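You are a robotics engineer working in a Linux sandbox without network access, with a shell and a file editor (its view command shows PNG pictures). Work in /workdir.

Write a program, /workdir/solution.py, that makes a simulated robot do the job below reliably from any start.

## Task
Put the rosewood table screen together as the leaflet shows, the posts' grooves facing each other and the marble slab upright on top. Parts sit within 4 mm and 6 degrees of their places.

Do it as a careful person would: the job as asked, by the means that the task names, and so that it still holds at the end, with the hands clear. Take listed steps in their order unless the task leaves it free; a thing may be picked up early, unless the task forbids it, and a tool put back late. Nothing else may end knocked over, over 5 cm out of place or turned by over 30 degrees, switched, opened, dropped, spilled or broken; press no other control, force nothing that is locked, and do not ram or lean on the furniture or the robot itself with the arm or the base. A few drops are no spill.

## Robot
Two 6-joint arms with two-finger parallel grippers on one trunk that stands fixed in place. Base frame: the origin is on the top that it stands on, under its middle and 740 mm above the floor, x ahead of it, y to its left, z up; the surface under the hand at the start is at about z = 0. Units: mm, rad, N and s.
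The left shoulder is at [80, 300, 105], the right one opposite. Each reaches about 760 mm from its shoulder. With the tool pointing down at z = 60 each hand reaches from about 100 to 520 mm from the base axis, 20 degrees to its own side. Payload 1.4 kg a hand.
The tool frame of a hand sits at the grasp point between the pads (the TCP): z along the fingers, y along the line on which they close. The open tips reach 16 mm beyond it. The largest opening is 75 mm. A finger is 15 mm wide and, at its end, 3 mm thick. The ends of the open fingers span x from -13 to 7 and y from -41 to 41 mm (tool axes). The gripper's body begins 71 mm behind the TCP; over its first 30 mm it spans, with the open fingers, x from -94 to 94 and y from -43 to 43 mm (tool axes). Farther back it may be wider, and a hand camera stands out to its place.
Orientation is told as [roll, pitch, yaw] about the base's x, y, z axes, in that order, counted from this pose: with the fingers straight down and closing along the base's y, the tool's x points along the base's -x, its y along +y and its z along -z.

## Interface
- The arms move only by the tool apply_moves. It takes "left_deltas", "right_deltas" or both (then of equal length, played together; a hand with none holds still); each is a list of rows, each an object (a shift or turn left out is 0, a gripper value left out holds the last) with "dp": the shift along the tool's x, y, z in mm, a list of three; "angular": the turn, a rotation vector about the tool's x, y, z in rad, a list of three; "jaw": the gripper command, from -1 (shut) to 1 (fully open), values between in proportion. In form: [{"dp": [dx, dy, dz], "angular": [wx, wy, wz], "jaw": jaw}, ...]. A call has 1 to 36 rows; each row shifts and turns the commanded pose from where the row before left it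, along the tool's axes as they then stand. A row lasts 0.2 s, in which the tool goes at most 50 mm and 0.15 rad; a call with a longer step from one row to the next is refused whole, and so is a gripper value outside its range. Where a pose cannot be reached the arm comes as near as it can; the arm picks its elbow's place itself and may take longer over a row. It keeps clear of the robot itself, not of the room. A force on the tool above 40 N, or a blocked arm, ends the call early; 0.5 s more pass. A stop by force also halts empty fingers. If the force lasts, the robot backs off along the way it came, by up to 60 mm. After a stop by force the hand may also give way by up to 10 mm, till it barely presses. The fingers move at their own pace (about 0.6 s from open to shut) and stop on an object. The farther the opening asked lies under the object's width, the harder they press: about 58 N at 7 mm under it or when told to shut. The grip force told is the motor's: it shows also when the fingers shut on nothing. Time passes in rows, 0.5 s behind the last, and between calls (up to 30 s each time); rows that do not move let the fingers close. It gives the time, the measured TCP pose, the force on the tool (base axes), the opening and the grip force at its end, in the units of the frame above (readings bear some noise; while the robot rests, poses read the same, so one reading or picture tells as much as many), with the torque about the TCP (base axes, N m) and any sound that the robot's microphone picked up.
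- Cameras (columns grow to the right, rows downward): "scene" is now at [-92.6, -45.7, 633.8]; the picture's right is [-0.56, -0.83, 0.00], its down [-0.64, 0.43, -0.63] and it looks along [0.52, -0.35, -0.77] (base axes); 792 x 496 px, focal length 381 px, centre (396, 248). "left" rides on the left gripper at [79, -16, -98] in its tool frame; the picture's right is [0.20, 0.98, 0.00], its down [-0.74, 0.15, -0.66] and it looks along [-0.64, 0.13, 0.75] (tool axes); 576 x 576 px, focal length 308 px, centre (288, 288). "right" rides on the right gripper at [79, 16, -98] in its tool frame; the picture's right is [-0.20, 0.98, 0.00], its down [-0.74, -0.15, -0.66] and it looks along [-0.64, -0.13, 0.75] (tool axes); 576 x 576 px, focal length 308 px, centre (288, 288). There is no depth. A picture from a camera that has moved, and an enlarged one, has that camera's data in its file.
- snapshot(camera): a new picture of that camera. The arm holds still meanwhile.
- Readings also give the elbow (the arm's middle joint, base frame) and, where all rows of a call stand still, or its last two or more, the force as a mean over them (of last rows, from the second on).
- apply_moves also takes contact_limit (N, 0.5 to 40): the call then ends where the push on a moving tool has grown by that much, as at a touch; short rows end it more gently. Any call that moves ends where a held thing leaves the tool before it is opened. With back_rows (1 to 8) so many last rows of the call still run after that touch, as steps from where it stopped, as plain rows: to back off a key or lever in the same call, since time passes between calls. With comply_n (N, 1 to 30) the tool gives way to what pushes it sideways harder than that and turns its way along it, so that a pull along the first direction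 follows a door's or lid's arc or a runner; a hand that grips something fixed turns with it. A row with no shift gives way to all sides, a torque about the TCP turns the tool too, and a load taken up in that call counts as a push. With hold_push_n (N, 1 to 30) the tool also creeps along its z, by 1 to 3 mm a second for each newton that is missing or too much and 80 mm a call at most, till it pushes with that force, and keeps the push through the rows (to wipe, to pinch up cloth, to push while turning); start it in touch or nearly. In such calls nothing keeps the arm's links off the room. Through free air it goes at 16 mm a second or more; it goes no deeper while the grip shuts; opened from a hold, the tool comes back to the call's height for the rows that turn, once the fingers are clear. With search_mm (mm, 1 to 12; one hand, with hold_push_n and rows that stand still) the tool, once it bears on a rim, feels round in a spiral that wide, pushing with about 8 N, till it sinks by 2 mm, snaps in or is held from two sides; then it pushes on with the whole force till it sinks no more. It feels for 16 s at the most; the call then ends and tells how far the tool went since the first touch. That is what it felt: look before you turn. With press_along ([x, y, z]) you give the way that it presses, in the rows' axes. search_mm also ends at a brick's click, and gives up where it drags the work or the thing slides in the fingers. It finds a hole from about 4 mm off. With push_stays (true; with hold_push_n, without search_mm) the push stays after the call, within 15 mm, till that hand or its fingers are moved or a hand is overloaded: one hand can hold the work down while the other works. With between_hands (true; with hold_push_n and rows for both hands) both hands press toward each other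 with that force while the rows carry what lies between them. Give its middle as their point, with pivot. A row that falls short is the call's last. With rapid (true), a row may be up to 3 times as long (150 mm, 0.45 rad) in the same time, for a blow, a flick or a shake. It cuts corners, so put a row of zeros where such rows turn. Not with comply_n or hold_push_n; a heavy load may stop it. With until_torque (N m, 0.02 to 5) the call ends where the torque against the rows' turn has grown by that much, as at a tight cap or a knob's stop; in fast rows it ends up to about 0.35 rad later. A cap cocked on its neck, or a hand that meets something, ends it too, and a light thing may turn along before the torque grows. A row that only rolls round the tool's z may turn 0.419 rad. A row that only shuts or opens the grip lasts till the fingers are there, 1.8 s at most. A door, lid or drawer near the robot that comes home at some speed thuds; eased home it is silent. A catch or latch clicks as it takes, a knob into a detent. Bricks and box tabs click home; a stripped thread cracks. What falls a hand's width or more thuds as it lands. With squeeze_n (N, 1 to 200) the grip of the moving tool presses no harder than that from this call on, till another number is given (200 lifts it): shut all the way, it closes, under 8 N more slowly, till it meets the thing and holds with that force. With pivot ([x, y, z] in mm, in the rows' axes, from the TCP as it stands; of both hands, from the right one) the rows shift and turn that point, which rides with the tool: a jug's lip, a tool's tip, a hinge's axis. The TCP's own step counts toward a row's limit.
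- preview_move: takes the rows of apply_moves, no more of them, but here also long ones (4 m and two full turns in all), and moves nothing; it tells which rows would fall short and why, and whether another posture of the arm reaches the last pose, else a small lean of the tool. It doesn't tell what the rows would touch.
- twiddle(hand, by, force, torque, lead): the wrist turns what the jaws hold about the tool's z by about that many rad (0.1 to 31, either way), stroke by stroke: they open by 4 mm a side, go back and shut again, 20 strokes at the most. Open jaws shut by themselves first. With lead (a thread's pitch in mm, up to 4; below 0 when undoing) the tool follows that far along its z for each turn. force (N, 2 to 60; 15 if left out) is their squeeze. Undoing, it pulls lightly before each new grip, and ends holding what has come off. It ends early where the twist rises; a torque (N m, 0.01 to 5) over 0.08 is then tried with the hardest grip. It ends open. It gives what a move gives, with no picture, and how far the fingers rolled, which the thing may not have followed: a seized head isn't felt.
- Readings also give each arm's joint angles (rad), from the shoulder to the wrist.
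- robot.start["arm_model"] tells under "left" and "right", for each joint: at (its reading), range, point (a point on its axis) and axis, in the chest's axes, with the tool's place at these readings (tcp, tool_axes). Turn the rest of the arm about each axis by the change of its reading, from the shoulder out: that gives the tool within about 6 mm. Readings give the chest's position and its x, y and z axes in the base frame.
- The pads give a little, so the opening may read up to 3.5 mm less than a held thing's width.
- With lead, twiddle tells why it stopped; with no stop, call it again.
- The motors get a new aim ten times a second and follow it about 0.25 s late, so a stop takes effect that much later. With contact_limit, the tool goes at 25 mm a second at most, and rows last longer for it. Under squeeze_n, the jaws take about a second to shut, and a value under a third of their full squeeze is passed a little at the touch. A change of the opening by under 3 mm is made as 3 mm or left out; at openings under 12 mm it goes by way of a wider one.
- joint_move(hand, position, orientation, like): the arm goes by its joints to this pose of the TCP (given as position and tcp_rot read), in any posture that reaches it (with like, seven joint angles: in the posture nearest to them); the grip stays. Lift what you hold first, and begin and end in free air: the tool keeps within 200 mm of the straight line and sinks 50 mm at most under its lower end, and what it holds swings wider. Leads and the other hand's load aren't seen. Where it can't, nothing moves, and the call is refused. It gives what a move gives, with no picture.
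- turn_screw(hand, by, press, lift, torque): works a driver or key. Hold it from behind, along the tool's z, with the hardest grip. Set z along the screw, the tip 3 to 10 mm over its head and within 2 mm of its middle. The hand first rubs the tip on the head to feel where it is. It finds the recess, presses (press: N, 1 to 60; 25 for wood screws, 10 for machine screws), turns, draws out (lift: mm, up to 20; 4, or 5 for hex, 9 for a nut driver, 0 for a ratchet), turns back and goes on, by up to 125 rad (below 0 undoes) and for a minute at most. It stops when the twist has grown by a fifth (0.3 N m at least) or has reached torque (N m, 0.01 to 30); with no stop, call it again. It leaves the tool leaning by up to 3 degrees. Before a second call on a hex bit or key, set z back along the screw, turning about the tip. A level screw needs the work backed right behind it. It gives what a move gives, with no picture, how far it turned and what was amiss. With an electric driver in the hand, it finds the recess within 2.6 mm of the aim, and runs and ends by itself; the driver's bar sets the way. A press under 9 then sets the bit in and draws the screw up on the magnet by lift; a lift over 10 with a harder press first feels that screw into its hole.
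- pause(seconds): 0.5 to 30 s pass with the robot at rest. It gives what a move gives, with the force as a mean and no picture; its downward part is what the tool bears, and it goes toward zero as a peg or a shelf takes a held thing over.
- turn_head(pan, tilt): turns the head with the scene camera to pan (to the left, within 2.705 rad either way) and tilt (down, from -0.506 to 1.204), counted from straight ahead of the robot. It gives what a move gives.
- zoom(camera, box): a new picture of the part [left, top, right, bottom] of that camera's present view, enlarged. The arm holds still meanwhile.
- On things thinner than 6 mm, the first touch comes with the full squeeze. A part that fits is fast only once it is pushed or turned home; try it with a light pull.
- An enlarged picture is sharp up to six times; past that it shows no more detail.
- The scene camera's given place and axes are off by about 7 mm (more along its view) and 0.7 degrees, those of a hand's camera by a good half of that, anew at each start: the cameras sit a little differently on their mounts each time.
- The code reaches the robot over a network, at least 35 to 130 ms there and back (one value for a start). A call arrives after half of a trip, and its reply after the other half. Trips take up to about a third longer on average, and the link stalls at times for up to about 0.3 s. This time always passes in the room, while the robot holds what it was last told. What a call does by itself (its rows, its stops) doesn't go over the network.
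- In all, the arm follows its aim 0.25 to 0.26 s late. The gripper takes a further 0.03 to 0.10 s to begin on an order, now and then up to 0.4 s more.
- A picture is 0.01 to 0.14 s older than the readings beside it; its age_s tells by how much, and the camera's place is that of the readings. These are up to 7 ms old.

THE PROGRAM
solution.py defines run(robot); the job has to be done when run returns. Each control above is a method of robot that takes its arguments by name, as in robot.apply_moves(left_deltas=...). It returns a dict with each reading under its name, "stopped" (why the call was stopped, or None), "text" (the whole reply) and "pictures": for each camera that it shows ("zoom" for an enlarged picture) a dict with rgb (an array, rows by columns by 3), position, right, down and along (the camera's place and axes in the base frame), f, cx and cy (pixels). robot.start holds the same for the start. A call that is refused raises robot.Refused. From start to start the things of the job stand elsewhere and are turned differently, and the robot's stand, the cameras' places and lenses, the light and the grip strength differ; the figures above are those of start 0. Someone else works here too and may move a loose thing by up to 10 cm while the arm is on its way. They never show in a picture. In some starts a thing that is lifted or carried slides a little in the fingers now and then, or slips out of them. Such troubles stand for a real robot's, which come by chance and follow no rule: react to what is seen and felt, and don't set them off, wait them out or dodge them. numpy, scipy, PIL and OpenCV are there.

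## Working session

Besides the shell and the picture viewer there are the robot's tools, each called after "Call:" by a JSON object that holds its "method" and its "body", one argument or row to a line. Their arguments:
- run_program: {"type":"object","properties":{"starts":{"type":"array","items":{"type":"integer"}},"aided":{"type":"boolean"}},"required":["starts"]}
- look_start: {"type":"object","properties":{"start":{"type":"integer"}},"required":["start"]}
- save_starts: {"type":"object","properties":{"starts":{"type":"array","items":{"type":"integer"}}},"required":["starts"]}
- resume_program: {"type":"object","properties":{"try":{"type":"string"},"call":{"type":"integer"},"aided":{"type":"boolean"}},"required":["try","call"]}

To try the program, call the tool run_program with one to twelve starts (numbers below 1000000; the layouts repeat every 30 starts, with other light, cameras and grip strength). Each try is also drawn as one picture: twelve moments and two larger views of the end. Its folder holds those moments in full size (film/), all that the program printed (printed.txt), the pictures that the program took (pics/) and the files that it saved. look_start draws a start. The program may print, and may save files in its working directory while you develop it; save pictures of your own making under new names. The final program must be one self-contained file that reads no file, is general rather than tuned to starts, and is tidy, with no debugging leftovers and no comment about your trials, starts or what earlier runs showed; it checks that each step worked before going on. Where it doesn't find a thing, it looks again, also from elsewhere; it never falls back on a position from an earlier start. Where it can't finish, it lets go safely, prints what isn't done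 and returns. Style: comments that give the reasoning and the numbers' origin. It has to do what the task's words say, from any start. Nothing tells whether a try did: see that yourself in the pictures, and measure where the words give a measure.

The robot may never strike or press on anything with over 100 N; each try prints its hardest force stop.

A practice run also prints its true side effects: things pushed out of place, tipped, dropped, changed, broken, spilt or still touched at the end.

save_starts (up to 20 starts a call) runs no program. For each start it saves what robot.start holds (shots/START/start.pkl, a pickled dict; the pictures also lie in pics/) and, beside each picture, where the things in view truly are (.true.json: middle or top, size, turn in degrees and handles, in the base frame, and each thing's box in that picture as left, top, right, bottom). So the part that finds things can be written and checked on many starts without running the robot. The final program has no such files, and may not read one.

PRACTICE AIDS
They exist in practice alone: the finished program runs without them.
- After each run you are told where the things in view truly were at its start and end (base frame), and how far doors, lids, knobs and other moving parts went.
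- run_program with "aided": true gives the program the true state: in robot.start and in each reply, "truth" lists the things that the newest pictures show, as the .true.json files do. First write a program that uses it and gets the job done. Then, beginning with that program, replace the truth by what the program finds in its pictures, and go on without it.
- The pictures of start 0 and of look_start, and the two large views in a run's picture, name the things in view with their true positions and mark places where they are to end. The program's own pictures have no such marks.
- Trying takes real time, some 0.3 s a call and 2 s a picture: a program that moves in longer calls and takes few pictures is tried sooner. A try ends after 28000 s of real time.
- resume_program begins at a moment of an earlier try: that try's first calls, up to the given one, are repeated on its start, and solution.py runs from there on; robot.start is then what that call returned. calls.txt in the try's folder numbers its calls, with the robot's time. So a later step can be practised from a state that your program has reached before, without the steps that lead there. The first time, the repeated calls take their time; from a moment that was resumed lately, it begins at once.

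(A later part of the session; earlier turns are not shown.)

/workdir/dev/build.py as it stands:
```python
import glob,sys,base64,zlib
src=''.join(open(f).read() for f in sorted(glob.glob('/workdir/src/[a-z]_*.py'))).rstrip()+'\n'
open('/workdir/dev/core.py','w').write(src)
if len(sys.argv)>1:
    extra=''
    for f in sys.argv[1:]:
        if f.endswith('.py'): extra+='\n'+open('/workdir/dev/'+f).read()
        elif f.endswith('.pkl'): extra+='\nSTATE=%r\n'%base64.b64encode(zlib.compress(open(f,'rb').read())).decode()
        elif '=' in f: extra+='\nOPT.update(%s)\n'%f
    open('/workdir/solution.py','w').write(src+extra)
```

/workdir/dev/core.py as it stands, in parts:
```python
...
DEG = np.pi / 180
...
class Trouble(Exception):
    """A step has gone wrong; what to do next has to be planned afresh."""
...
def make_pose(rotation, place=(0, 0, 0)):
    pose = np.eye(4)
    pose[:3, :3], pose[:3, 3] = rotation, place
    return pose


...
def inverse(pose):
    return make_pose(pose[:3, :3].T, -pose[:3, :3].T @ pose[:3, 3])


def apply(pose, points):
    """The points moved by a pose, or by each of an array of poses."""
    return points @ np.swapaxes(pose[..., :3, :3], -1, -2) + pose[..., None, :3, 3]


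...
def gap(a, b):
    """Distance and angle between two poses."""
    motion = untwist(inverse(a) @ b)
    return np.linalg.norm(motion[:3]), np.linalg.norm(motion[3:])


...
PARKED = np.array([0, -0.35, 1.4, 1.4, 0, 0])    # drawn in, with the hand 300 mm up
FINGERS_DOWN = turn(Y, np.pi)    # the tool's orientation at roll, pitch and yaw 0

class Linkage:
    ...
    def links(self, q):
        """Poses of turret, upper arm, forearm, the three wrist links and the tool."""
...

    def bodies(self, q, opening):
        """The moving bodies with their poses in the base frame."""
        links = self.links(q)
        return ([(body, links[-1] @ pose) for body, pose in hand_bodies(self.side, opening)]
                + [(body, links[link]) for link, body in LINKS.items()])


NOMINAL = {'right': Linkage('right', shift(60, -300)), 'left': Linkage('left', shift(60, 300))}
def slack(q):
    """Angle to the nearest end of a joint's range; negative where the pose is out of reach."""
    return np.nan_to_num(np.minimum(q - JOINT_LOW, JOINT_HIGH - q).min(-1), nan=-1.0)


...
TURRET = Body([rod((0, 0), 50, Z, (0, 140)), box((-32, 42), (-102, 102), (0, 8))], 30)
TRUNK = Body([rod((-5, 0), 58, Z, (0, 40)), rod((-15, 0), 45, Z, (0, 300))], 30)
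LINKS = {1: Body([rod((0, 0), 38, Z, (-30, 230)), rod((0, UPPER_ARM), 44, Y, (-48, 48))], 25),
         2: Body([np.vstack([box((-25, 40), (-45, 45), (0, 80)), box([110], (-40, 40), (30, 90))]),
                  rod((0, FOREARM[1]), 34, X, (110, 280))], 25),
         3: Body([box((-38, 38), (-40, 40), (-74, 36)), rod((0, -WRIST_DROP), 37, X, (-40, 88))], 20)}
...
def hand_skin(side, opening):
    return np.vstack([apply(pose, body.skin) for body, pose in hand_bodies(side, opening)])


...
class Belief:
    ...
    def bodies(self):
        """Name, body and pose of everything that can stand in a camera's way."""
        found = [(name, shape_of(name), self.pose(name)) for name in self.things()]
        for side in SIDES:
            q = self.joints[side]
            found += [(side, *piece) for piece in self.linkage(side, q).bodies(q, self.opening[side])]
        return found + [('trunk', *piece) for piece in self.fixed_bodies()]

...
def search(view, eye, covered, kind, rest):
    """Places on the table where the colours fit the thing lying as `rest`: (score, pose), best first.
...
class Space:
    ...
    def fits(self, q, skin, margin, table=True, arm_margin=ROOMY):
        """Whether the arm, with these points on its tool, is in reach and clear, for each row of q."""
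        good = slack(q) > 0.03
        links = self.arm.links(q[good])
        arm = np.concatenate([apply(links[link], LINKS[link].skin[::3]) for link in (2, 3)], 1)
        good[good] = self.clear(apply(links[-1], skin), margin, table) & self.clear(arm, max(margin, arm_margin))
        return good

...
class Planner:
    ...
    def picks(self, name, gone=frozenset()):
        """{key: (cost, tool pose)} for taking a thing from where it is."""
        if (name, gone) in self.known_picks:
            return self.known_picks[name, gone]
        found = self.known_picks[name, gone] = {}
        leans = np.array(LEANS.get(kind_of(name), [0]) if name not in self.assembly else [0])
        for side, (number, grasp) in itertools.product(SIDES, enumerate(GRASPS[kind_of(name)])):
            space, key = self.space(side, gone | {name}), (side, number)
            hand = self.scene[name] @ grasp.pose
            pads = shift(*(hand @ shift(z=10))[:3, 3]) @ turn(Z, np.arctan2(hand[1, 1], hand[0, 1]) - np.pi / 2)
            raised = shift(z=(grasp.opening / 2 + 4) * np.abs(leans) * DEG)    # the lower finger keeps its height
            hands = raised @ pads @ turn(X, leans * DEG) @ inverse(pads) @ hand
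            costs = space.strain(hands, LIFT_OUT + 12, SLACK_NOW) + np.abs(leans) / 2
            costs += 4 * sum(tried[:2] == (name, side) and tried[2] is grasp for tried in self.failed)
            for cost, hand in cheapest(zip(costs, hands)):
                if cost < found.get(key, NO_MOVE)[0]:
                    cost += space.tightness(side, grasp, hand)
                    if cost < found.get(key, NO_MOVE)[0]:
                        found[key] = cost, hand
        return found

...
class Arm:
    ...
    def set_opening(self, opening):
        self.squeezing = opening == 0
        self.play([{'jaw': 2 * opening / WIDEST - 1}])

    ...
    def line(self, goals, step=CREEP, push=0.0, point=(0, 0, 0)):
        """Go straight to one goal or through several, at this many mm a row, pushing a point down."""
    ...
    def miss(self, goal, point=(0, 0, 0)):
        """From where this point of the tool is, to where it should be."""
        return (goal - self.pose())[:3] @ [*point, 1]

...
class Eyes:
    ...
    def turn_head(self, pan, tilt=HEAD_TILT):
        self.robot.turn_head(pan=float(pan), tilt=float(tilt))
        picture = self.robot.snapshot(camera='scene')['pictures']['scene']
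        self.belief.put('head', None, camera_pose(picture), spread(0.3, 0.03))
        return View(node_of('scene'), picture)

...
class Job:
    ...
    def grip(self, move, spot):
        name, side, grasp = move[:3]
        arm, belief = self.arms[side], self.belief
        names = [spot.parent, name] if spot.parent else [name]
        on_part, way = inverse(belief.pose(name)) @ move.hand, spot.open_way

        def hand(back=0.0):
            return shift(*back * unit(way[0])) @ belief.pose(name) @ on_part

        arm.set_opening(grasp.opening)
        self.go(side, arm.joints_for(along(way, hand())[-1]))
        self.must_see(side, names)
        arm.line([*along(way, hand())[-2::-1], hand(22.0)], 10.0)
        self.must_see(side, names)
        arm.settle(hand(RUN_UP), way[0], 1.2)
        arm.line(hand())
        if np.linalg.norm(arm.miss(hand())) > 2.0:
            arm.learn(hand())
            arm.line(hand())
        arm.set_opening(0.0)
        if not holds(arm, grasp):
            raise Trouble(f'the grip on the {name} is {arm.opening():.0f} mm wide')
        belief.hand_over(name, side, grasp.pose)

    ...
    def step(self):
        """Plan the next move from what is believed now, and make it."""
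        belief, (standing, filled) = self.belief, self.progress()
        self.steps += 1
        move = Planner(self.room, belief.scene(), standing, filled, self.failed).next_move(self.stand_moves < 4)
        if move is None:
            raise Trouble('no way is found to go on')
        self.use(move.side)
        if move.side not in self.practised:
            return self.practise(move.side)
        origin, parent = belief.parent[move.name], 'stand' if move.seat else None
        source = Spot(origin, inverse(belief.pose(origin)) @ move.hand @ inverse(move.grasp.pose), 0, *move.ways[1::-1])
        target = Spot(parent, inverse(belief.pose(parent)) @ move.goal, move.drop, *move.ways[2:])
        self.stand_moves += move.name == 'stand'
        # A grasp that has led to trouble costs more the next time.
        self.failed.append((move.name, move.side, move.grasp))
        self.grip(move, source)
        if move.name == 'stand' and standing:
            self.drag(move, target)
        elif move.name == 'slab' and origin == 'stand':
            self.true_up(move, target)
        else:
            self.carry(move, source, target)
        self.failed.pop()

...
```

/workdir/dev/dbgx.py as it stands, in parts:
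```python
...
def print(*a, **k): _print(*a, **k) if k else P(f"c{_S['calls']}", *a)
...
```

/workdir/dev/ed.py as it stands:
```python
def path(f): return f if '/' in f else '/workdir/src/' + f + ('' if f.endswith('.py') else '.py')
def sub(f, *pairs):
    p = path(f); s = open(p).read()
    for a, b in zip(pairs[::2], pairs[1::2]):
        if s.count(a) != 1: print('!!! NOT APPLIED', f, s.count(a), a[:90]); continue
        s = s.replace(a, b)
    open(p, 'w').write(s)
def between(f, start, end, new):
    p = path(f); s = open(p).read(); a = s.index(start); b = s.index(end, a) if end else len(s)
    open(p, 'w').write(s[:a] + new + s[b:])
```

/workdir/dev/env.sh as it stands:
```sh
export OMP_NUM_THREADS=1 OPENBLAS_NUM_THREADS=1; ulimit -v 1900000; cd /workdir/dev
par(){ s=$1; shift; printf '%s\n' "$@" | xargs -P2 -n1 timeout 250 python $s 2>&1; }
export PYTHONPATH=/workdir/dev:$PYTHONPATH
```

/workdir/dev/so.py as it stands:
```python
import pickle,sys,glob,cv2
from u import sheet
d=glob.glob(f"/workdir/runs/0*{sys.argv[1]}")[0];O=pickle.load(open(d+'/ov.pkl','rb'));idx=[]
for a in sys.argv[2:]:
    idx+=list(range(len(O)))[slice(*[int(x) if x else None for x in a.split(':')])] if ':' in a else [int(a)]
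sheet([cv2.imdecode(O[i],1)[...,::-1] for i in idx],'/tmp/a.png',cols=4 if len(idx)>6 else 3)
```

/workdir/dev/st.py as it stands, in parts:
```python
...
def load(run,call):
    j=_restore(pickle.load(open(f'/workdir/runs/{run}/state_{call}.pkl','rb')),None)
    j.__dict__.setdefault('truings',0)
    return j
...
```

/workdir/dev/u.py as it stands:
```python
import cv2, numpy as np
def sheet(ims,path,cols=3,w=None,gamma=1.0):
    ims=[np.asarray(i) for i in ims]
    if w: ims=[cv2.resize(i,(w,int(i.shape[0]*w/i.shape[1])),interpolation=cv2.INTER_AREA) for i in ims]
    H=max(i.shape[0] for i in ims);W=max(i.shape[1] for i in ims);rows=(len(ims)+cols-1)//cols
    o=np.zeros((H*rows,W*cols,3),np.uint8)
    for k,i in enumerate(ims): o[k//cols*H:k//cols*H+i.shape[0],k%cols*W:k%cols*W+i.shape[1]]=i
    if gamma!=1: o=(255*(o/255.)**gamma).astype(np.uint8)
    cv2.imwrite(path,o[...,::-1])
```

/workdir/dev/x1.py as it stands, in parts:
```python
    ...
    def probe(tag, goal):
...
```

```bash
cd /workdir/dev; . ./env.sh; cat > d6.py <<'E'
from core import *
import pickle,re,collections
O=pickle.load(open('/workdir/runs/030_start87/probe.pkl','rb'))
print(collections.Counter(re.sub(r'[\d.]+','',re.search(r'\(row \d+: ([^;]*)',t).group(1)) if '(row' in t else t[:30] for *_,t in O))
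R=[]
for side,k,qs,t in O:
    m=re.search(r'row ([\d, ]+) \(row (\d+): ([^;]*)',t)
    if not m: R.append((side,k,qs[-1],False)); continue
    rows=[int(x) for x in m.group(1).split(',')]
    if 36 not in rows: R.append((side,k,qs[-1],False)); continue
    f=36
    while f-1 in rows: f-=1
    if f<=7 or min(rows)<=6: continue
    R.append((side,k,qs[f-6],True,m.group(3)))
pickle.dump(R,open('/tmp/R.pkl','wb'))
def sd(body,T,P):
    P=apply(inverse(T),P); return ((body.faces[...,:3]@P.T+body.faces[...,3:]).max(1)).min(0)
D=[]
for r in R:
    side,k,q,hit=r[:4]; N=NOMINAL[side]; links=N.links(q); B=N.bodies(q,75)
    names=['f+','f-','palm','cam','l1','l2','l3']; best=(1e9,)
    for nm,(b,T) in zip(names,B):
        if nm in('l1',): continue
        P=apply(T,b.skin)
        for on,ob,oT in (('trunk',TRUNK,np.eye(4)),('turret',TURRET,N.base),('upper',LINKS[1],links[1])):
            if nm=='l2' and on!='trunk': continue
            d=sd(ob,oT,P); 
            if d.min()<best[0]: best=(d.min(),nm,on,P[d.argmin(),2])
    D.append((hit,*best))
for hit in (True,False):
  for on in ('trunk','turret','upper'):
    for nm in ('f+','f-','palm','cam','l2','l3'):
        d=[x[1] for x in D if x[0]==hit and x[2]==nm and x[3]==on]
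        if d: print(hit,on,nm,len(d),np.percentile(d,[0,10,50,90,100]).round())
E
python d6.py
```

```text
Counter({"the arm would meet the robot's body": 332, 'every row is in reach': 91, 'the arm would meet the other arm': 17})
True trunk f+ 19 [-40. -39. -22.  -2.   0.]
True trunk f- 35 [-41. -39. -23.  -2.   1.]
True trunk palm 16 [-41. -40. -35. -24. -17.]
True trunk cam 18 [-41. -40. -20.   0.   1.]
True trunk l2 4 [-36. -35. -23. -10. -10.]
True trunk l3 39 [-40. -39. -32.  -9.  12.]
True turret f+ 10 [-2. -0.  8. 17. 18.]
True turret f- 10 [-9. -5.  8. 28. 30.]
True turret cam 39 [-8. -5.  7. 22. 40.]
True turret l3 1 [18. 18. 18. 18. 18.]
True upper f+ 6 [-2.  0.  3. 14. 15.]
True upper f- 11 [-3. -3. -0. 16. 21.]
True upper cam 55 [-12.  -2.   2.   8.  27.]
False trunk f+ 7 [-32. -27. -18.  -4.   5.]
False trunk f- 9 [-25. -25. -18. -13.  -1.]
False trunk palm 6 [-36. -29. -10.   1.   3.]
False trunk cam 15 [-30. -28. -14.   6.   6.]
False trunk l3 26 [-37. -32. -20.  -8.  -0.]
False turret cam 2 [-5. -4.  0.  5.  6.]
False upper f+ 1 [14. 14. 14. 14. 14.]
False upper f- 2 [ 4.  5.  8. 11. 11.]
False upper cam 31 [-8. -1. 18. 49. 64.]
```

```bash
cd /workdir/dev; . ./env.sh; cat >> d6.py <<'E'
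print()
for r,x in zip(R,D):
    if x[0] and x[1]>11:
        side,k,q=r[:3];N=NOMINAL[side];links=N.links(q);B=dict(zip(['f+','f-','palm','cam','l1','l2','l3'],N.bodies(q,75)))
        b,T=B[x[2]];P=apply(T,b.skin);ob,oT={'trunk':(TRUNK,np.eye(4)),'turret':(TURRET,N.base),'upper':(LINKS[1],links[1])}[x[3]]
        p=P[sd(ob,oT,P).argmin()][None]
        print(side[0],r[4][-9:],round(x[1]),x[2:4],'base',apply(inverse(N.base),p)[0].round(),'turret',apply(inverse(links[0]),p)[0].round(),'tool',apply(inverse(links[-1]),p)[0].round(),q.round(2))
E
python d6.py | awk 'f;/^$/{f=1}'
```

```text
r ot's body 17 ('f+', 'turret') base [ 29. 117.  25.] turret [112.  43.  25.] tool [-13.  37.  17.] [ 0.96 -0.03  2.33  1.16  0.14  0.52]
r ot's body 16 ('f+', 'turret') base [ -7. -62.  82.] turret [ 31. -54.  82.] tool [-95.  70. -60.] [-0.63 -0.03  2.62  1.2  -0.98  1.41]
r ot's body 13 ('f+', 'upper') base [31. 66. 88.] turret [ 70. -20.  88.] tool [-14.  69. -44.] [ 1.42 -0.09  2.43  1.22 -0.41  0.74]
r ot's body 17 ('cam', 'turret') base [54. 72. 25.] turret [ 76. -48.  25.] tool [  98.   30. -107.] [ 1.49 -0.13  2.74  0.1  -1.08  0.14]
r ot's body 12 ('l3', 'trunk') base [-63. 247. 202.] turret [251.  40. 202.] tool [ -42.  -83. -258.] [ 1.66 -0.02  2.58  1.22 -1.03  0.5 ]
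r ot's body 23 ('cam', 'upper') base [ 66. -74. 203.] turret [ 89. -42. 203.] tool [ 98.  30. -99.] [-0.4   0.28  2.25  1.39 -0.39  0.33]
r ot's body 13 ('f-', 'upper') base [ 45.  48. 101.] turret [ 57.  33. 101.] tool [  6. -70. -60.] [ 0.3   0.46  2.42  1.46  0.82 -0.07]
r ot's body 40 ('cam', 'turret') base [ -26. -119.   48.] turret [ 90. -82.  48.] tool [ 91.  30. -92.] [-1.05 -0.23  2.75  0.05 -0.85  0.5 ]
r ot's body 16 ('cam', 'turret') base [ 54. -87.  24.] turret [ 85. -58.  24.] tool [ 98.  30. -99.] [-0.41 -0.69  2.92 -0.03 -1.21  0.11]
r ot's body 21 ('f-', 'upper') base [55. 64. 68.] turret [84.  6. 68.] tool [  6. -47.  -7.] [ 0.79 -0.17  2.34  1.27  0.23 -0.29]
r ot's body 13 ('cam', 'turret') base [-23. 112.  21.] turret [105.  46.  21.] tool [ 91.  22. -92.] [ 1.36  0.01  2.47  1.23 -0.77 -1.45]
r ot's body 18 ('l3', 'turret') base [ 63.  27. 156.] turret [ 68.  -6. 156.] tool [  13.   30. -214.] [ 0.49 -0.51  2.96 -0.09  0.91 -0.45]
r ot's body 15 ('f+', 'upper') base [ 45. -59.  68.] turret [ 73. -10.  68.] tool [ 6. 47. -7.] [-0.78 -0.08  2.35  1.27  0.    0.92]
r ot's body 14 ('f-', 'turret') base [ 56. 109.  22.] turret [116.  40.  22.] tool [-91. -37. -48.] [ 0.76  0.19  2.44  1.18  0.78 -0.9 ]
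r ot's body 12 ('cam', 'turret') base [58.  5. 79.] turret [23. 54. 79.] tool [  91.    5. -118.] [-1.09 -0.46  2.86  0.3   1.12 -0.14]
r ot's body 11 ('cam', 'turret') base [ 45. -36.  77.] turret [ 17. -55.  77.] tool [  91.   30. -118.] [ 0.59 -0.23  2.9   0.12 -1.32  0.48]
l ot's body 24 ('cam', 'turret') base [  8. 123.  32.] turret [117. -39.  32.] tool [ 98.  -6. -99.] [ 1.83  0.05  2.43  0.74 -1.31 -0.83]
l ot's body 30 ('f-', 'turret') base [-21.  76.  79.] turret [50. 61. 79.] tool [-95. -70. -60.] [ 0.95  0.35  2.51  1.4   1.13 -1.  ]
l ot's body 26 ('cam', 'turret') base [ 15. 116.  34.] turret [110. -41.  34.] tool [ 98.  -6. -99.] [ 1.8   0.2   2.4   0.65 -1.26 -0.58]
l ot's body 11 ('cam', 'upper') base [ 51. -40. 105.] turret [ 59. -26. 105.] tool [  98.   -6. -111.] [-0.26  0.12  2.44  0.98 -1.16 -0.49]
l ot's body 16 ('f-', 'upper') base [ -5.  66. 107.] turret [ 47.  47. 107.] tool [-95. -70. -60.] [ 0.87  0.26  2.49  1.36  0.89 -1.5 ]
l ot's body 12 ('cam', 'turret') base [ 20. 114.  20.] turret [116.  -6.  20.] tool [ 98.  -5. -99.] [ 1.45 -0.32  2.69  0.24 -0.71 -0.39]
l ot's body 15 ('cam', 'turret') base [36. 51. 81.] turret [11. 61. 81.] tool [  91.  -29. -118.] [-0.44 -0.7   2.96  0.11  1.27 -0.61]
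l ot's body 22 ('cam', 'turret') base [ 60. -67.  30.] turret [90.  2. 30.] tool [ 98.  -5. -99.] [-0.86 -0.01  2.49  0.87 -1.02 -0.96]
l ot's body 16 ('cam', 'turret') base [ -3. -62.  93.] turret [ 30. -54.  93.] tool [  91.   -6. -118.] [-0.55 -0.29  2.77  0.44 -0.91  0.16]
l ot's body 31 ('cam', 'turret') base [ 30. 115.  39.] turret [114. -35.  39.] tool [ 98.  -6. -99.] [ 1.61 -0.21  2.55  0.55 -1.22 -0.66]
l ot's body 27 ('f-', 'turret') base [-30.  74. 126.] turret [ 24.  76. 126.] tool [  4. -70. -60.] [ 0.7  -0.29  2.62  1.29  1.09 -0.48]
l ot's body 21 ('cam', 'turret') base [52. 97. 29.] turret [76. 79. 29.] tool [ 91. -30. -92.] [ 0.27 -0.12  2.82 -0.11  1.09 -0.42]
l ot's body 27 ('cam', 'upper') base [ 38. -84.  63.] turret [93.  0. 63.] tool [  91.   -6. -118.] [-1.15 -0.22  2.48  1.07  1.2   1.08]
l ot's body 17 ('f-', 'turret') base [ 57. -69.  25.] turret [81. 39. 25.] tool [ -1. -39.  17.] [-1.33  0.12  2.32  1.42  0.51  0.73]
l ot's body 18 ('f+', 'turret') base [ -24. -120.   24.] turret [ 95. -77.  24.] tool [-4. 38. 17.] [-1.09  0.18  2.31  1.21 -0.59  0.18]
```

```bash
cd /workdir/dev; . ./env.sh; cat > d7.py <<'E'
from core import *
import pickle
R=[r for r in pickle.load(open('/tmp/R.pkl','rb'))]
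def sd(body,T,P):
    P=apply(inverse(T),P); return ((body.faces[...,:3]@P.T+body.faces[...,3:]).max(1)).min(0)
H=[]
for r in R:
    side,k,q,hit=r[:4]; N=NOMINAL[side]; links=N.links(q)
    P=apply(links[-1],hand_skin(side,75)); allp=np.vstack([P,apply(links[3],LINKS[3].skin)])
    if hit and 'other' in r[4]: continue
    if sd(TRUNK,np.eye(4),np.vstack([allp,apply(links[2],LINKS[2].skin)])).min()<3: continue
    H.append((hit,q,apply(inverse(N.base),allp),apply(inverse(links[1]),P)))
print(len(H),sum(h[0] for h in H))
def test(levels,ru):
    g=[]
    for hit,q,B,U in H:
        d=min(np.max([B[:,0]-xh,xl-B[:,0],np.abs(B[:,1])-y,B[:,2]-z],0).min() for xl,xh,y,z in levels)
        d=min(d,np.max([np.hypot(B[:,0],B[:,1])-rt,B[:,2]-150],0).min())
        du=np.max([np.hypot(U[:,0],U[:,1])-ru,-U[:,2],U[:,2]-230],0).min()
        g.append((hit,d,du,q[2]))
    g=np.array(g);h=g[:,0]>0;m=g[:,1:3].min(1)
    print(levels,rt,ru,'hits',np.percentile(m[h],[0,10,50,90,95,100]).round(),'free',np.percentile(m[~h],[0,10,50]).round(),'upper-only elbow',np.sort(g[h&(g[:,1]>3),3])[:5].round(2))
    return g
for rt in (55,62,68):
  for ru in (45,52):
    g=test([(-50,60,120,45),(-50,60,90,85)],ru)
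rt=65
g=test([(-50,60,120,45),(-50,60,90,85)],50)
for (hit,q,B,U),x in zip(H,g):
    if hit and x[1:3].min()>4: i=np.hypot(U[:,0],U[:,1]).argmin();print(x.round(1),U[i].round(),q.round(2))
E
python d7.py
```

```text
176 135
[(-50, 60, 120, 45), (-50, 60, 90, 85)] 55 45 hits [-29. -21. -10.  -0.   1.  51.] free [-18. -11.   8.] upper-only elbow [1.99 2.27 2.3  2.3  2.32]
[(-50, 60, 120, 45), (-50, 60, 90, 85)] 55 52 hits [-29. -22. -13.  -4.  -0.  51.] free [-25. -18.   5.] upper-only elbow [1.99 2.27 2.3  2.3  2.32]
[(-50, 60, 120, 45), (-50, 60, 90, 85)] 62 45 hits [-29. -21. -10.  -2.  -0.  51.] free [-18. -11.   8.] upper-only elbow [1.99 2.27 2.3  2.3  2.32]
[(-50, 60, 120, 45), (-50, 60, 90, 85)] 62 52 hits [-29. -22. -13.  -5.  -2.  51.] free [-25. -18.   2.] upper-only elbow [1.99 2.27 2.3  2.3  2.32]
[(-50, 60, 120, 45), (-50, 60, 90, 85)] 68 45 hits [-29. -22. -13.  -5.  -3.  51.] free [-19. -11.   8.] upper-only elbow [1.99 2.27 2.3  2.3  2.32]
[(-50, 60, 120, 45), (-50, 60, 90, 85)] 68 52 hits [-29. -22. -14.  -6.  -5.  51.] free [-25. -18.   1.] upper-only elbow [1.99 2.27 2.3  2.3  2.32]
[(-50, 60, 120, 45), (-50, 60, 90, 85)] 65 50 hits [-29. -22. -13.  -4.  -3.  51.] free [-23. -16.   3.] upper-only elbow [1.99 2.27 2.3  2.3  2.32]
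[ 1.  51.1 80.   2. ] [125. -34.  50.] [ 2.09 -0.17  1.99  1.37 -0.15 -0.77]
```

```bash
cd /workdir/dev; . ./env.sh; python - <<'E'
from ed import *
sub('c_body', '''    def bodies(self, q, opening):''', '''    def guarded(self, q):
        """For each row of q, whether the robot would refuse to bring the hand so near to itself."""
        near = q[:, 2] > 2.1    # only a folded arm gets there
        links = self.links(q[near])
        hand = apply(links[-1], hand_skin(self.side, 40)[::7])
        x, y, z = np.moveaxis((hand - links[1][:, None, :3, 3]) @ links[1][:, :3, :3], 2, 0)
        hits = (np.hypot(x, y) < 45) & (z < 230)
        x, y, z = np.moveaxis(apply(inverse(self.base), hand), 2, 0)
        for half_width, height in GUARDED_FOOT:
            hits |= (x < 56) & (np.abs(y) < half_width) & (z < height)
        near[near] = hits.any(1)
        return near

    def bodies(self, q, opening):''',
'''FINGERS_DOWN =''', '''GUARDED_FOOT = ((117, 42), (86, 82))    # steps round a turret, as found with preview_move
FINGERS_DOWN =''')
sub('g_plan', '''        good = slack(q) > 0.03
''', '''        good = (slack(q) > 0.03) & ~self.arm.guarded(q)
''', '''            costs += 4 * sum(tried[:2] == (name, side) and tried[2] is grasp for tried in self.failed)
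''', '''            costs += sum(6 * np.exp(-np.dot(gap(grasp.pose, tried[2].pose), [1 / 30, 1 / (20 * DEG)]))
                         for tried in self.failed if tried[:2] == (name, side))
''')
sub('j_job', '''            arm.line(hand())
        arm.set_opening(0.0)''', '''            arm.line(hand())
            if np.linalg.norm(arm.miss(hand())) > 6.0:
                raise Trouble(f'the hand does not get to the {name}')
        arm.set_opening(0.0)''',
'# A grasp that has led to trouble costs more the next time.', '# A grasp that has led to trouble costs more the next time, and so do those like it.')
E
python build.py; ./lg 28_start70 395 470 "line to"
```

```text
[398] jaw 20 -> 20.3
[401] fit 142 c401 r stand True 0.45/0.46 sh0.30 f 347 [0.4 0.6 -0.4 0.1 -0. 0.1]
[401] ## c401 564s plan(1s) bracket3:l -> ([130.0, 110.0], -30) tilt 18 drop 0
[404] jaw 20 -> 20.3
[407] fit 143 c407 l holder True 0.59/0.59 sh0.61 f 383 [0.7 -0.9 0.1 -0. -0.1 -0.1]
[407] fit 144 c407 l bracket3 True 0.37/0.39/0.44 sh0.92 f 383 [-0.4 -0.3 0.1 -0.1 0.5 0.1]
[409] fit 145 c409 l holder True 0.60/0.60 sh0.56 f 353 [0.1 -0.2 -0.1 -0. -0. -0. ]
[409] fit 146 c409 l bracket3 True 0.33/0.37/0.39 sh0.91 f 353 [-0.1 -0.1 -0. -0.2 0.1 -0.1]
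[410] settled [-0.2 0.5 -0.7] rot [-0.1 0.1 -0.1] F [-1.1 -0.1 0.8]
[412] jaw 0.0 -> 7.4
[415] fit 147 c415 l bracket3 True 0.54/0.52/0.52 sh0.65 f 769 [-0.2 -0.8 -0.1 -0.5 0.1 0.4]
[419] fit 148 c419 l bracket3 True 0.59/0.60/0.61 sh0.65 f 796 [-0.1 0. -0.1 0.1 -0.1 -0. ]
[421] fit 149 c421 l bracket3 True 0.61/0.61/0.61 sh0.67 f 796 [-0. 0. 0. 0.1 -0.1 -0.1]
[422] settled [-1.3 0.2 0.6] rot [0.1 -0.1 -0.2] F [-1.2 -0.9 2. ]
[423] fit 150 c423 s bracket3 True 0.65/0.73/0.74 sh0.21 f 2046 [0. 0.1 0.1 -0. -0.1 -0.3]
[424] fit 151 c424 l bracket3 True 0.56/0.57/0.57 sh0.67 f 793 [-0. -0. -0. 0. -0.1 -0.1]
[425] settled [0.8 -0. 0.1] rot [-0.2 -0.2 -0. ] F [-0.7 0.6 1.4]
[428] jaw 20 -> 20.3
[431] fit 152 c431 l bracket3 True 0.51/0.50 sh1.00 f 834 [-0. 1.8 0.4 -0.3 -0.1 6.5]
[431] ## c431 595s plan(0s) bracket3:l -> bracket4 tilt 55 drop 0
[432] jaw 20 -> 20.3
[436] fit 153 c436 l bracket3 True 0.53/0.52 sh0.88 f 752 [-1. -0.1 -0.6 -0.1 0. -0.1]
[438] fit 154 c438 l bracket3 True 0.42/0.45 sh1.00 f 675 [-0.4 -0.1 0.1 -0.2 -0.1 0.1]
[439] settled [0.8 0.7 0.4] rot [-0.2 -0. 0.2] F [-0.9 -0.7 0.7]
[441] jaw 0.0 -> 7.2
[444] fit 155 c444 l bracket3 True 0.66/0.65/0.66 sh0.55 f 710 [-0. -0.7 -0.4 -0.6 0.1 0.7]
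[449] fit 156 c449 l bracket3 True 0.70/0.71/0.71 sh0.55 f 489 [0. 0. -0.1 0. 0.1 0.2]
[449] fit 157 c449 l stand True 0.76/0.80 sh0.14 f 489 [-1.1 0.7 -0.2 0. -0. 0.6]
[451] fit 158 c451 l bracket3 True 0.62/0.63/0.64 sh0.55 f 412 [-0. -0. -0. -0. 0.1 0. ]
[451] fit 159 c451 l stand True 0.62/0.62 sh0.28 f 412 [1.3 -1.5 -0.5 -0.1 -0.2 -0.2]
[452] settled [-0.3 -0.7 0.5] rot [0.1 -0.1 -0.4] F [0.7 -0.3 1.4]
[453] fit 160 c453 s stand True 0.69/0.71 sh0.42 f 1583 [-0.2 0.7 0.1 0. 0. -0.2]
[454] fit 161 c454 l bracket3 True 0.53/0.48/0.50 sh0.55 f 413 [0. 0. 0.1 -0. 0. 0.1]
[454] fit 162 c454 l stand True 0.63/0.62 sh0.27 f 413 [-0.1 0.3 0.1 0. -0.1 0.1]
[455] settled [-0.3 -0.4 1.8] rot [0.4 -0.2 -0.1] F [0.6 0.9 0.7]
[458] ## rub 1.6 [0. 0.4 -7.8] -> [7.6 -3.4 -8.6]
[459] ## rub 2.4 [7.6 -3.4 -8.6] -> [8.1 -4. -8.5]
[460] ## rub 3.2 [8.1 -4. -8.5] -> [8.7 -4.3 -9.4]
[460] ## c460 The bracket3 does not go home.
[462] fit 163 c462 l stand risenFalse 0.31/0.59 sh0.28 f 377 [-3.8 -7.5 -0.9 0.4 -0.3 -1. ]
[463] fit 164 c463 s stand risenFalse 0.37/0.68 sh0.41 f 1555 [-2.6 -5.1 -7.4 -0.3 0.2 -0.3]
[465] fit 165 c465 l bracket3 True 0.73/0.74/0.73 sh0.55 f 725 [0. 0. 0. 0. 0. -0.1]
[468] fit 166 c468 l bracket3 True 0.70/0.71/0.70 sh0.55 f 489 [-0. 0. -0. -0. 0. -0.1]
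[468] fit 167 c468 l stand True 0.37/0.80 sh0.13 f 489 [-2.1 1.2 0.4 0.1 0.2 0.1]
[470] fit 168 c470 l bracket3 True 0.61/0.62/0.61 sh0.55 f 424 [0. -0. 0. -0. 0. -0.]
[470] fit 169 c470 l stand True-MOVED 0.30/0.62 sh0.22 f 424 [2.8 -11.3 0. -0. -0.2 -0.2]
```

```bash
cd /workdir/dev; . ./env.sh; ./lg 28_start70 449 461 "fit"; ./lg 28_start70 472 505 | cut -c1-120; python so.py 28_start70 152 154 155 158 159 160 161 162 163 164 168 169
```

```text
[450] line to [194.4 32.9 93.3] miss [0.8 0.4 1. ] F [2.5 2.5 -0.3] w 7.0
[452] line to [197.7 32.7 87.4] miss [-0.4 -0.4 0.5] F [0.7 -0.3 1.4] w 7.0
[452] settled [-0.3 -0.7 0.5] rot [0.1 -0.1 -0.4] F [0.7 -0.3 1.4]
[455] line to [198.4 33.1 87.4] miss [-0.4 -0.1 1.8] F [0.6 0.9 0.7] w 7.0
[455] settled [-0.3 -0.4 1.8] rot [0.4 -0.2 -0.1] F [0.6 0.9 0.7]
[456] line to [198.4 33.1 73.9] miss [0.4 0.4 0.7] F [-0.5 -0.6 0.3] w 7.0
[457] line to [198.4 33.1 62.9] miss [0.2 0.2 -7.8] F [0.6 -1.4 1.2] w 7.0
[458] line to [198.4 33.1 70.7] miss [6.1 -2.5 -1. ] F [-0.3 -3.3 0. ] w 7.0
[458] ## rub 1.6 [0. 0.4 -7.8] -> [7.6 -3.4 -8.6]
[459] line to [198.4 33.1 71.4] miss [6.3 -2.9 -0.3] F [0.4 -1.4 1.1] w 7.0
[459] ## rub 2.4 [7.6 -3.4 -8.6] -> [8.1 -4. -8.5]
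[460] line to [198.4 33.1 71.4] miss [6.8 -3.2 -1.1] F [0.4 0.9 0. ] w 7.0
[460] ## rub 3.2 [8.1 -4. -8.5] -> [8.7 -4.3 -9.4]
[460] ## c460 The bracket3 does not go home.
[461] line to [191.6 36.3 90.7] miss [2. -1.1 -7.1] F [-0.1 0. -1.2] w 7.0
[472] line to [187.3 31.7 87.4] miss [-1.1 -6.4 -5.4] F [0. 0.6 2.3] w 7.0
[473] line to [187.3 31.7 87.4] miss [-1.1 -6.5 -5.4] F [0.7 1.2 1.4] w 7.0
[474] line to [187.3 31.7 87.4] miss [-0.6 -6.3 -4.7] F [0.6 -0.3 1.8] w 7.0
[474] settled [-0.8 -7.7 -4.7] rot [1.1 0.2 -1.2] F [0.6 -0.3 1.8]
[475] fit 170 c475 s stand True 0.65/0.67 sh0.44 f 1583 [3.4 -0.2 0.1 -0. -0. 1.4]
[476] fit 171 c476 l bracket3 True 0.62/0.62/0.61 sh0.55 f 419 [0. -0. -0. -0. 0. -0.]
[476] fit 172 c476 l stand True 0.53/0.57 sh0.23 f 419 [2.7 -1.2 -0.6 -0.2 -0.3 0.4]
[477] line to [184.4 26.1 87.2] miss [-4.4 -11.5 -3.9] F [0.6 1.5 0.7] w 7.0
[478] line to [184.4 26.1 87.2] miss [-4.4 -11.4 -3.9] F [-0.4 0.8 -0.9] w 7.0
[479] line to [184.4 26.1 87.2] miss [-4.4 -11.3 -4. ] F [0.6 1.7 0.4] w 7.0
[480] line to [184.4 26.1 87.2] miss [-4.4 -11.2 -4. ] F [0.3 1.6 0. ] w 7.0
[480] settled [-4.6 -12.6 -4.1] rot [-0.1 0.2 -2.3] F [0.3 1.6 0. ]
[481] line to [184.4 26.1 73.7] miss [-4.4 -11.2 -17.5] F [-0.1 1.8 0.7] w 7.0
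[482] line to [184.4 26.1 91.3] miss [-4.4 -11.2 0. ] F [1. 1.6 0.8] w 7.0
[482] ## rub 1.6 [-4.6 -12.6 -17.6] -> [-4.6 -12.6 -17.6]
[483] line to [184.4 26.1 91.3] miss [-3.7 -10.8 3.3] F [-0.5 -2.5 0.7] w 7.0
[483] ## rub 2.4 [-4.6 -12.6 -17.6] -> [-3.8 -12.3 -14.4]
[484] line to [184.4 26.1 88.1] miss [-4.1 -10.6 0.5] F [-0.7 -1.9 -0.3] w 7.0
[484] ## rub 3.2 [-3.8 -12.3 -14.4] -> [-4.2 -12.1 -13.9]
[485] line to [180.9 26.1 87.7] miss [-8.3 -10.2 -12. ] F [0.3 -0.5 0.9] w 7.0
[486] line to [180.9 26.1 87.7] miss [-8.3 -10.2 -12. ] F [0.4 0.6 0. ] w 7.0
[486] ## rub 2.4 [-7.7 -12.2 -13.9] -> [-10.2 -11.5 -26.3]
[487] line to [185.8 29.7 100. ] miss [-11.8 -6.5 -16.6] F [-0.6 -0.4 1.1] w 7.0
[488] line to [185.8 29.7 100. ] miss [-5.6 -7. -7.8] F [-1.6 -2.1 0. ] w 7.0
[488] ## rub 2.4 [-5.3 -7.9 -26.3] -> [-7.2 -8.6 -34.4]
[489] line to [185.9 22.7 108.1] miss [-10.2 -7.6 -14.7] F [-1.8 -2.1 0.3] w 7.0
[490] line to [185.9 22.7 108.1] miss [-5.3 -8. -7.3] F [-0.7 -1.4 -1.3] w 7.0
[490] ## rub 2.4 [-7.1 -15.6 -34.4] -> [-6.9 -9.9 -42. ]
[491] line to [181.8 30.6 115.8] miss [-7.6 -2. -16.8] F [0.2 0.3 1.6] w 7.0
[492] line to [181.8 30.6 115.8] miss [-4.9 -3.5 -8.9] F [-1.2 -1.1 -0.4] w 7.0
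[492] ## rub 2.4 [-11.1 -2. -42. ] -> [-6.7 -4.8 -51.2]
[493] line to [182. 21.6 125. ] miss [-10.6 -6.6 -15.8] F [0.1 0.6 1.8] w 7.0
[494] line to [182. 21.6 125. ] miss [-3.6 -1.9 -8.7] F [-1.6 -3. 1. ] w 7.0
[494] ## rub 2.4 [-6.5 -13.8 -51.2] -> [-5.4 -3.1 -60.2]
[495] line to [188.9 26.2 134. ] miss [-5.6 1.2 -17.9] F [-0.6 0.1 1.4] w 7.0
[496] line to [188.9 26.2 134. ] miss [-3.4 -2.4 -8.4] F [-0.6 -2.9 0.7] w 7.0
[496] ## rub 2.4 [1.5 1.5 -60.2] -> [-5.3 -3.6 -69. ]
[497] line to [177.9 26. 142.8] miss [-5.3 1.4 -15.8] F [-0.9 -1.5 0.6] w 7.0
[498] line to [177.9 26. 142.8] miss [-1.6 -2.3 -6. ] F [-1.3 -3.8 1. ] w 7.0
[498] ## rub 2.4 [-16.3 -3.9 -69. ] -> [-3.6 -3.4 -75.4]
[498] ## c498 The bracket3 does not go home.
[499] line to [179.5 28.3 151.8] miss [-4.6 -0.4 -14.1] F [0.8 1. -0.8] w 7.0
[500] fit 173 c500 l stand risenFalse 0.43/0.80 sh0.08 f 308 [3.4 -0. 3.3 0.2 0.3 -0.8]
[501] fit 174 c501 s stand risenFalse 0.21/0.66 sh0.20 f 1505 [1.9 2.6 4.2 0.1 0.1 -3. ]
[501] ## c501 Trouble: a pose is out of reach of the left arm.
[501] ## c501 Trouble: the bracket3 can be put nowhere.
[503] jaw 19.0 -> 19.1
```

View /tmp/a.png

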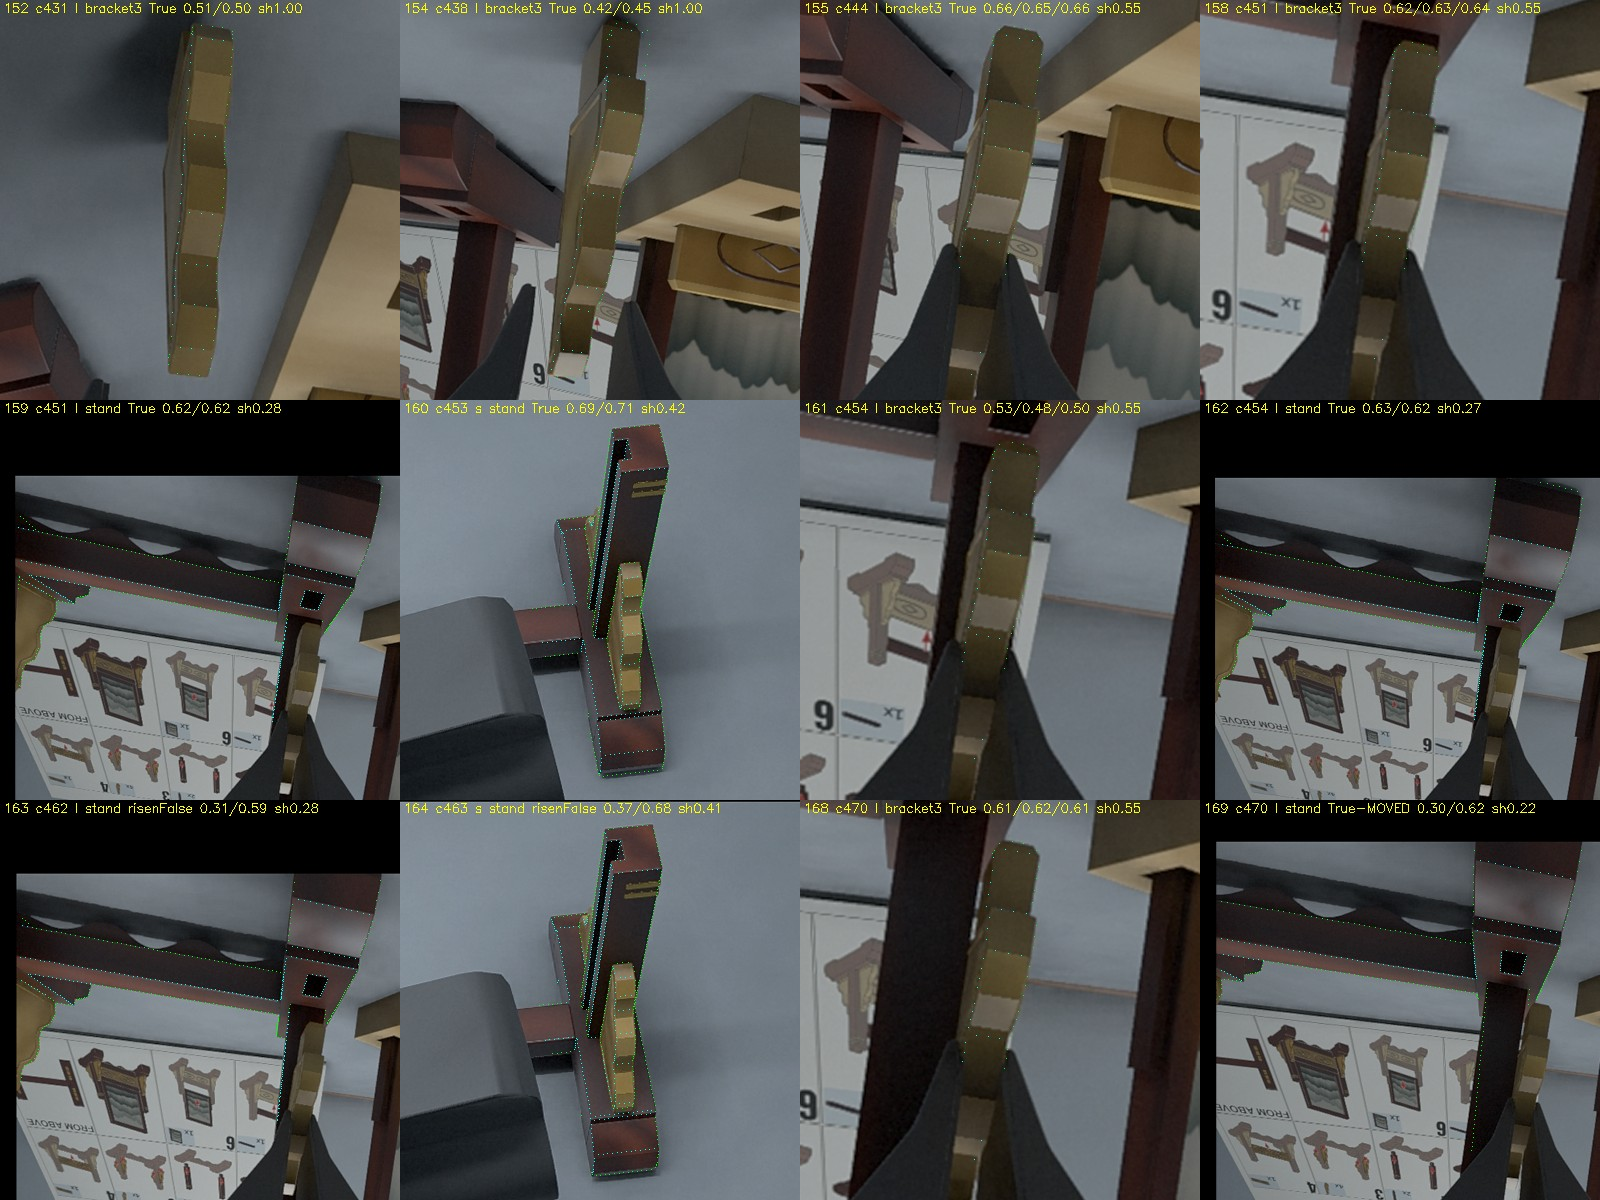

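```bash
cd /workdir/dev; . ./env.sh; cat > x3.py <<'E'

def run(robot):
    r = robot.start; side = 'left'
    P(r['left_position'], r['left_tcp_rot'], r['left_joint angles'])
    T = make_pose(Rotation.from_euler('xyz', r['left_tcp_rot']).as_matrix(), r['left_position']) @ FINGERS_DOWN
    def rows(*d): return [{'dp': (T[:3, :3].T @ np.array(x, float)).tolist()} for x in d]
    for d in ((0, 0, -2), (-2, 0, 0), (0, -2, 0), (0, 2, 0), (2, 0, 0), (0, 0, 2)):
        P(d, robot.preview_move(left_deltas=rows(*[d] * 15))['text'][-230:][:200])
E
cat dbg.py x3.py > dbgx.py; python build.py dbgx.py
```

```text
(no output)
```

Call:
{"method": "resume_program", "body": {
  "try": "028_start70",
  "call": 456
}}

```text
start 70: the program ran to its end; ended at 666 s after 6 calls; force stops 0; side effects: screen bracket1 is still touched; picture: runs/031_start70/film.png
truly, at the start (base frame, mm): screen stand middle [274.0, -70.0, 14.0], turned -143.0 degrees; grooved post middle [154.0, -277.0, 9.0], turned 82.0 degrees; grooved post middle [254.0, -309.0, 9.0], turned 113.0 degrees; carved bracket middle [245.0, 257.0, 46.0], turned 152.0 degrees; carved bracket middle [226.0, 222.0, 46.0], turned 152.0 degrees; carved bracket middle [207.0, 187.0, 46.0], turned 152.0 degrees; carved bracket middle [188.0, 152.0, 46.0], turned 152.0 degrees; carved panel middle [259.0, 182.0, 25.0], turned -118.0 degrees; cross rail middle [15.0, -136.0, 8.0], turned 9.0 degrees; marble slab middle [300.0, 160.0, 89.0], turned -118.0 degrees; small block middle [338.0, 360.0, 11.0], turned -76.0 degrees; small block middle [328.0, 425.0, 11.0], turned 10.0 degrees; small block middle [256.0, 389.0, 11.0], turned -99.0 degrees; slotted holder middle [256.0, 184.0, 11.0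], turned -118.0 degrees; leaflet middle [543.0, -117.0, 133.0], turned -84.0 degrees; large cap block middle [363.0, 510.0, 18.0], turned -82.0 degrees
truly, at the end (base frame, mm): screen stand middle [237.0, -43.0, 14.0], turned -90.0 degrees; grooved post middle [237.0, -121.0, 82.0], turned 90.0 degrees; grooved post middle [237.0, 34.0, 82.0], turned -90.0 degrees; carved bracket middle [272.0, -73.0, 18.0], turned -2.0 degrees; carved bracket middle [208.0, -122.0, 53.0], turned 179.0 degrees; cross rail middle [15.0, -136.0, 8.0], turned 9.0 degrees; marble slab middle [300.0, 160.0, 89.0], turned -118.0 degrees; slotted holder middle [256.0, 184.0, 11.0], turned -118.0 degrees; small block middle [338.0, 360.0, 11.0], turned -76.0 degrees; small block middle [188.0, 389.0, 11.0], turned -102.0 degrees; leaflet middle [543.0, -117.0, 133.0], turned -84.0 degrees; small block middle [328.0, 425.0, 11.0], turned 10.0 degrees
[192.9, 20.8, 88.3] [-0.078, -1.007, 0.058] [1.513, 0.016, 0.0, 2.126, 0.855, 2.573, 1.449]
(0, 0, -2) every row is in reach
(-2, 0, 0) every row is in reach
(0, -2, 0) every row is in reach
(0, 2, 0) every row is in reach
(2, 0, 0) every row is in reach
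(0, 0, 2) every row is in reach
```

```bash
cd /workdir/dev; . ./env.sh; cat > x3.py <<'E'

def run(robot):
    P('\n'.join(l for l in robot.start['text'].split('\n') if 'left' in l))
E
cat dbg.py x3.py > dbgx.py; python build.py dbgx.py
```

```text
(no output)
```

Call:
{"method": "resume_program", "body": {
  "try": "028_start70",
  "call": 474
}}

```text
start 70: the program ran to its end; ended at 699 s after 0 calls; force stops 0; side effects: screen bracket1 is still touched; picture: runs/032_start70/film.png
truly, at the start (base frame, mm): screen stand middle [274.0, -70.0, 14.0], turned -143.0 degrees; grooved post middle [154.0, -277.0, 9.0], turned 82.0 degrees; grooved post middle [254.0, -309.0, 9.0], turned 113.0 degrees; carved bracket middle [245.0, 257.0, 46.0], turned 152.0 degrees; carved bracket middle [226.0, 222.0, 46.0], turned 152.0 degrees; carved bracket middle [207.0, 187.0, 46.0], turned 152.0 degrees; carved bracket middle [188.0, 152.0, 46.0], turned 152.0 degrees; carved panel middle [259.0, 182.0, 25.0], turned -118.0 degrees; cross rail middle [15.0, -136.0, 8.0], turned 9.0 degrees; marble slab middle [300.0, 160.0, 89.0], turned -118.0 degrees; small block middle [338.0, 360.0, 11.0], turned -76.0 degrees; small block middle [328.0, 425.0, 11.0], turned 10.0 degrees; small block middle [256.0, 389.0, 11.0], turned -99.0 degrees; slotted holder middle [256.0, 184.0, 11.0], turned -118.0 degrees; leaflet middle [543.0, -117.0, 133.0], turned -84.0 degrees; large cap block middle [363.0, 510.0, 18.0], turned -82.0 degrees
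truly, at the end (base frame, mm): screen stand middle [227.0, -50.0, 14.0], turned -89.0 degrees; grooved post middle [228.0, -128.0, 82.0], turned 91.0 degrees; grooved post middle [226.0, 25.0, 82.0], turned -89.0 degrees; carved bracket middle [199.0, 39.0, 78.0], turned 179.0 degrees; carved bracket middle [272.0, -66.0, 4.0], turned -1.0 degrees; carved bracket middle [199.0, -128.0, 53.0], turned -179.0 degrees; carved panel middle [259.0, 182.0, 25.0], turned -118.0 degrees; cross rail middle [15.0, -136.0, 8.0], turned 9.0 degrees; marble slab middle [300.0, 160.0, 89.0], turned -118.0 degrees; slotted holder middle [256.0, 184.0, 11.0], turned -118.0 degrees; small block middle [188.0, 389.0, 11.0], turned -102.0 degrees; leaflet middle [543.0, -117.0, 133.0], turned -84.0 degrees
left_position: [183.3, 27.0, 99.8]
left_tcp_rot: [-0.017, -1.004, 0.002]
left_ft_force: [-0.1, -1.0, 0.6]
left_wrist_torque: [0.02, 0.03, 0.05]
left_gripper_width: 7.0
left_gripper_force: 49.8
left_joint angles: [1.546, 0.01, 0.0, 2.079, 0.984, 2.574, 1.501]
left_elbow: [61.1, 276.9, 369.0]
left joints allow a turn about the tool's z of: [1.92, 0.0]
```

```bash
cd /workdir/dev; . ./env.sh; cat > x3.py <<'E'

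def run(robot):
    r = robot.start
    T = make_pose(Rotation.from_euler('xyz', r['left_tcp_rot']).as_matrix(), r['left_position']) @ FINGERS_DOWN
    def rows(*d): return [{'dp': (T[:3, :3].T @ np.array(x, float)).tolist()} for x in d]
    for d in ((0, 0, -2), (-2, 0, 0), (0, -2, 0)):
        P(d, robot.preview_move(left_deltas=rows(*[d] * 15))['text'][:200])
    robot.turn_head(pan=0.3, tilt=1.2)
    cv2.imwrite('a.png', robot.zoom(camera='scene', box=[150, 120, 650, 433])['pictures']['zoom']['rgb'][..., ::-1])
    r = robot.apply_moves(left_deltas=rows(*[(0, -2, 0)] * 5))
    P('\n'.join(l for l in r['text'].split('\n') if 'left' in l))
E
cat dbg.py x3.py > dbgx.py; python build.py dbgx.py
```

```text
(no output)
```

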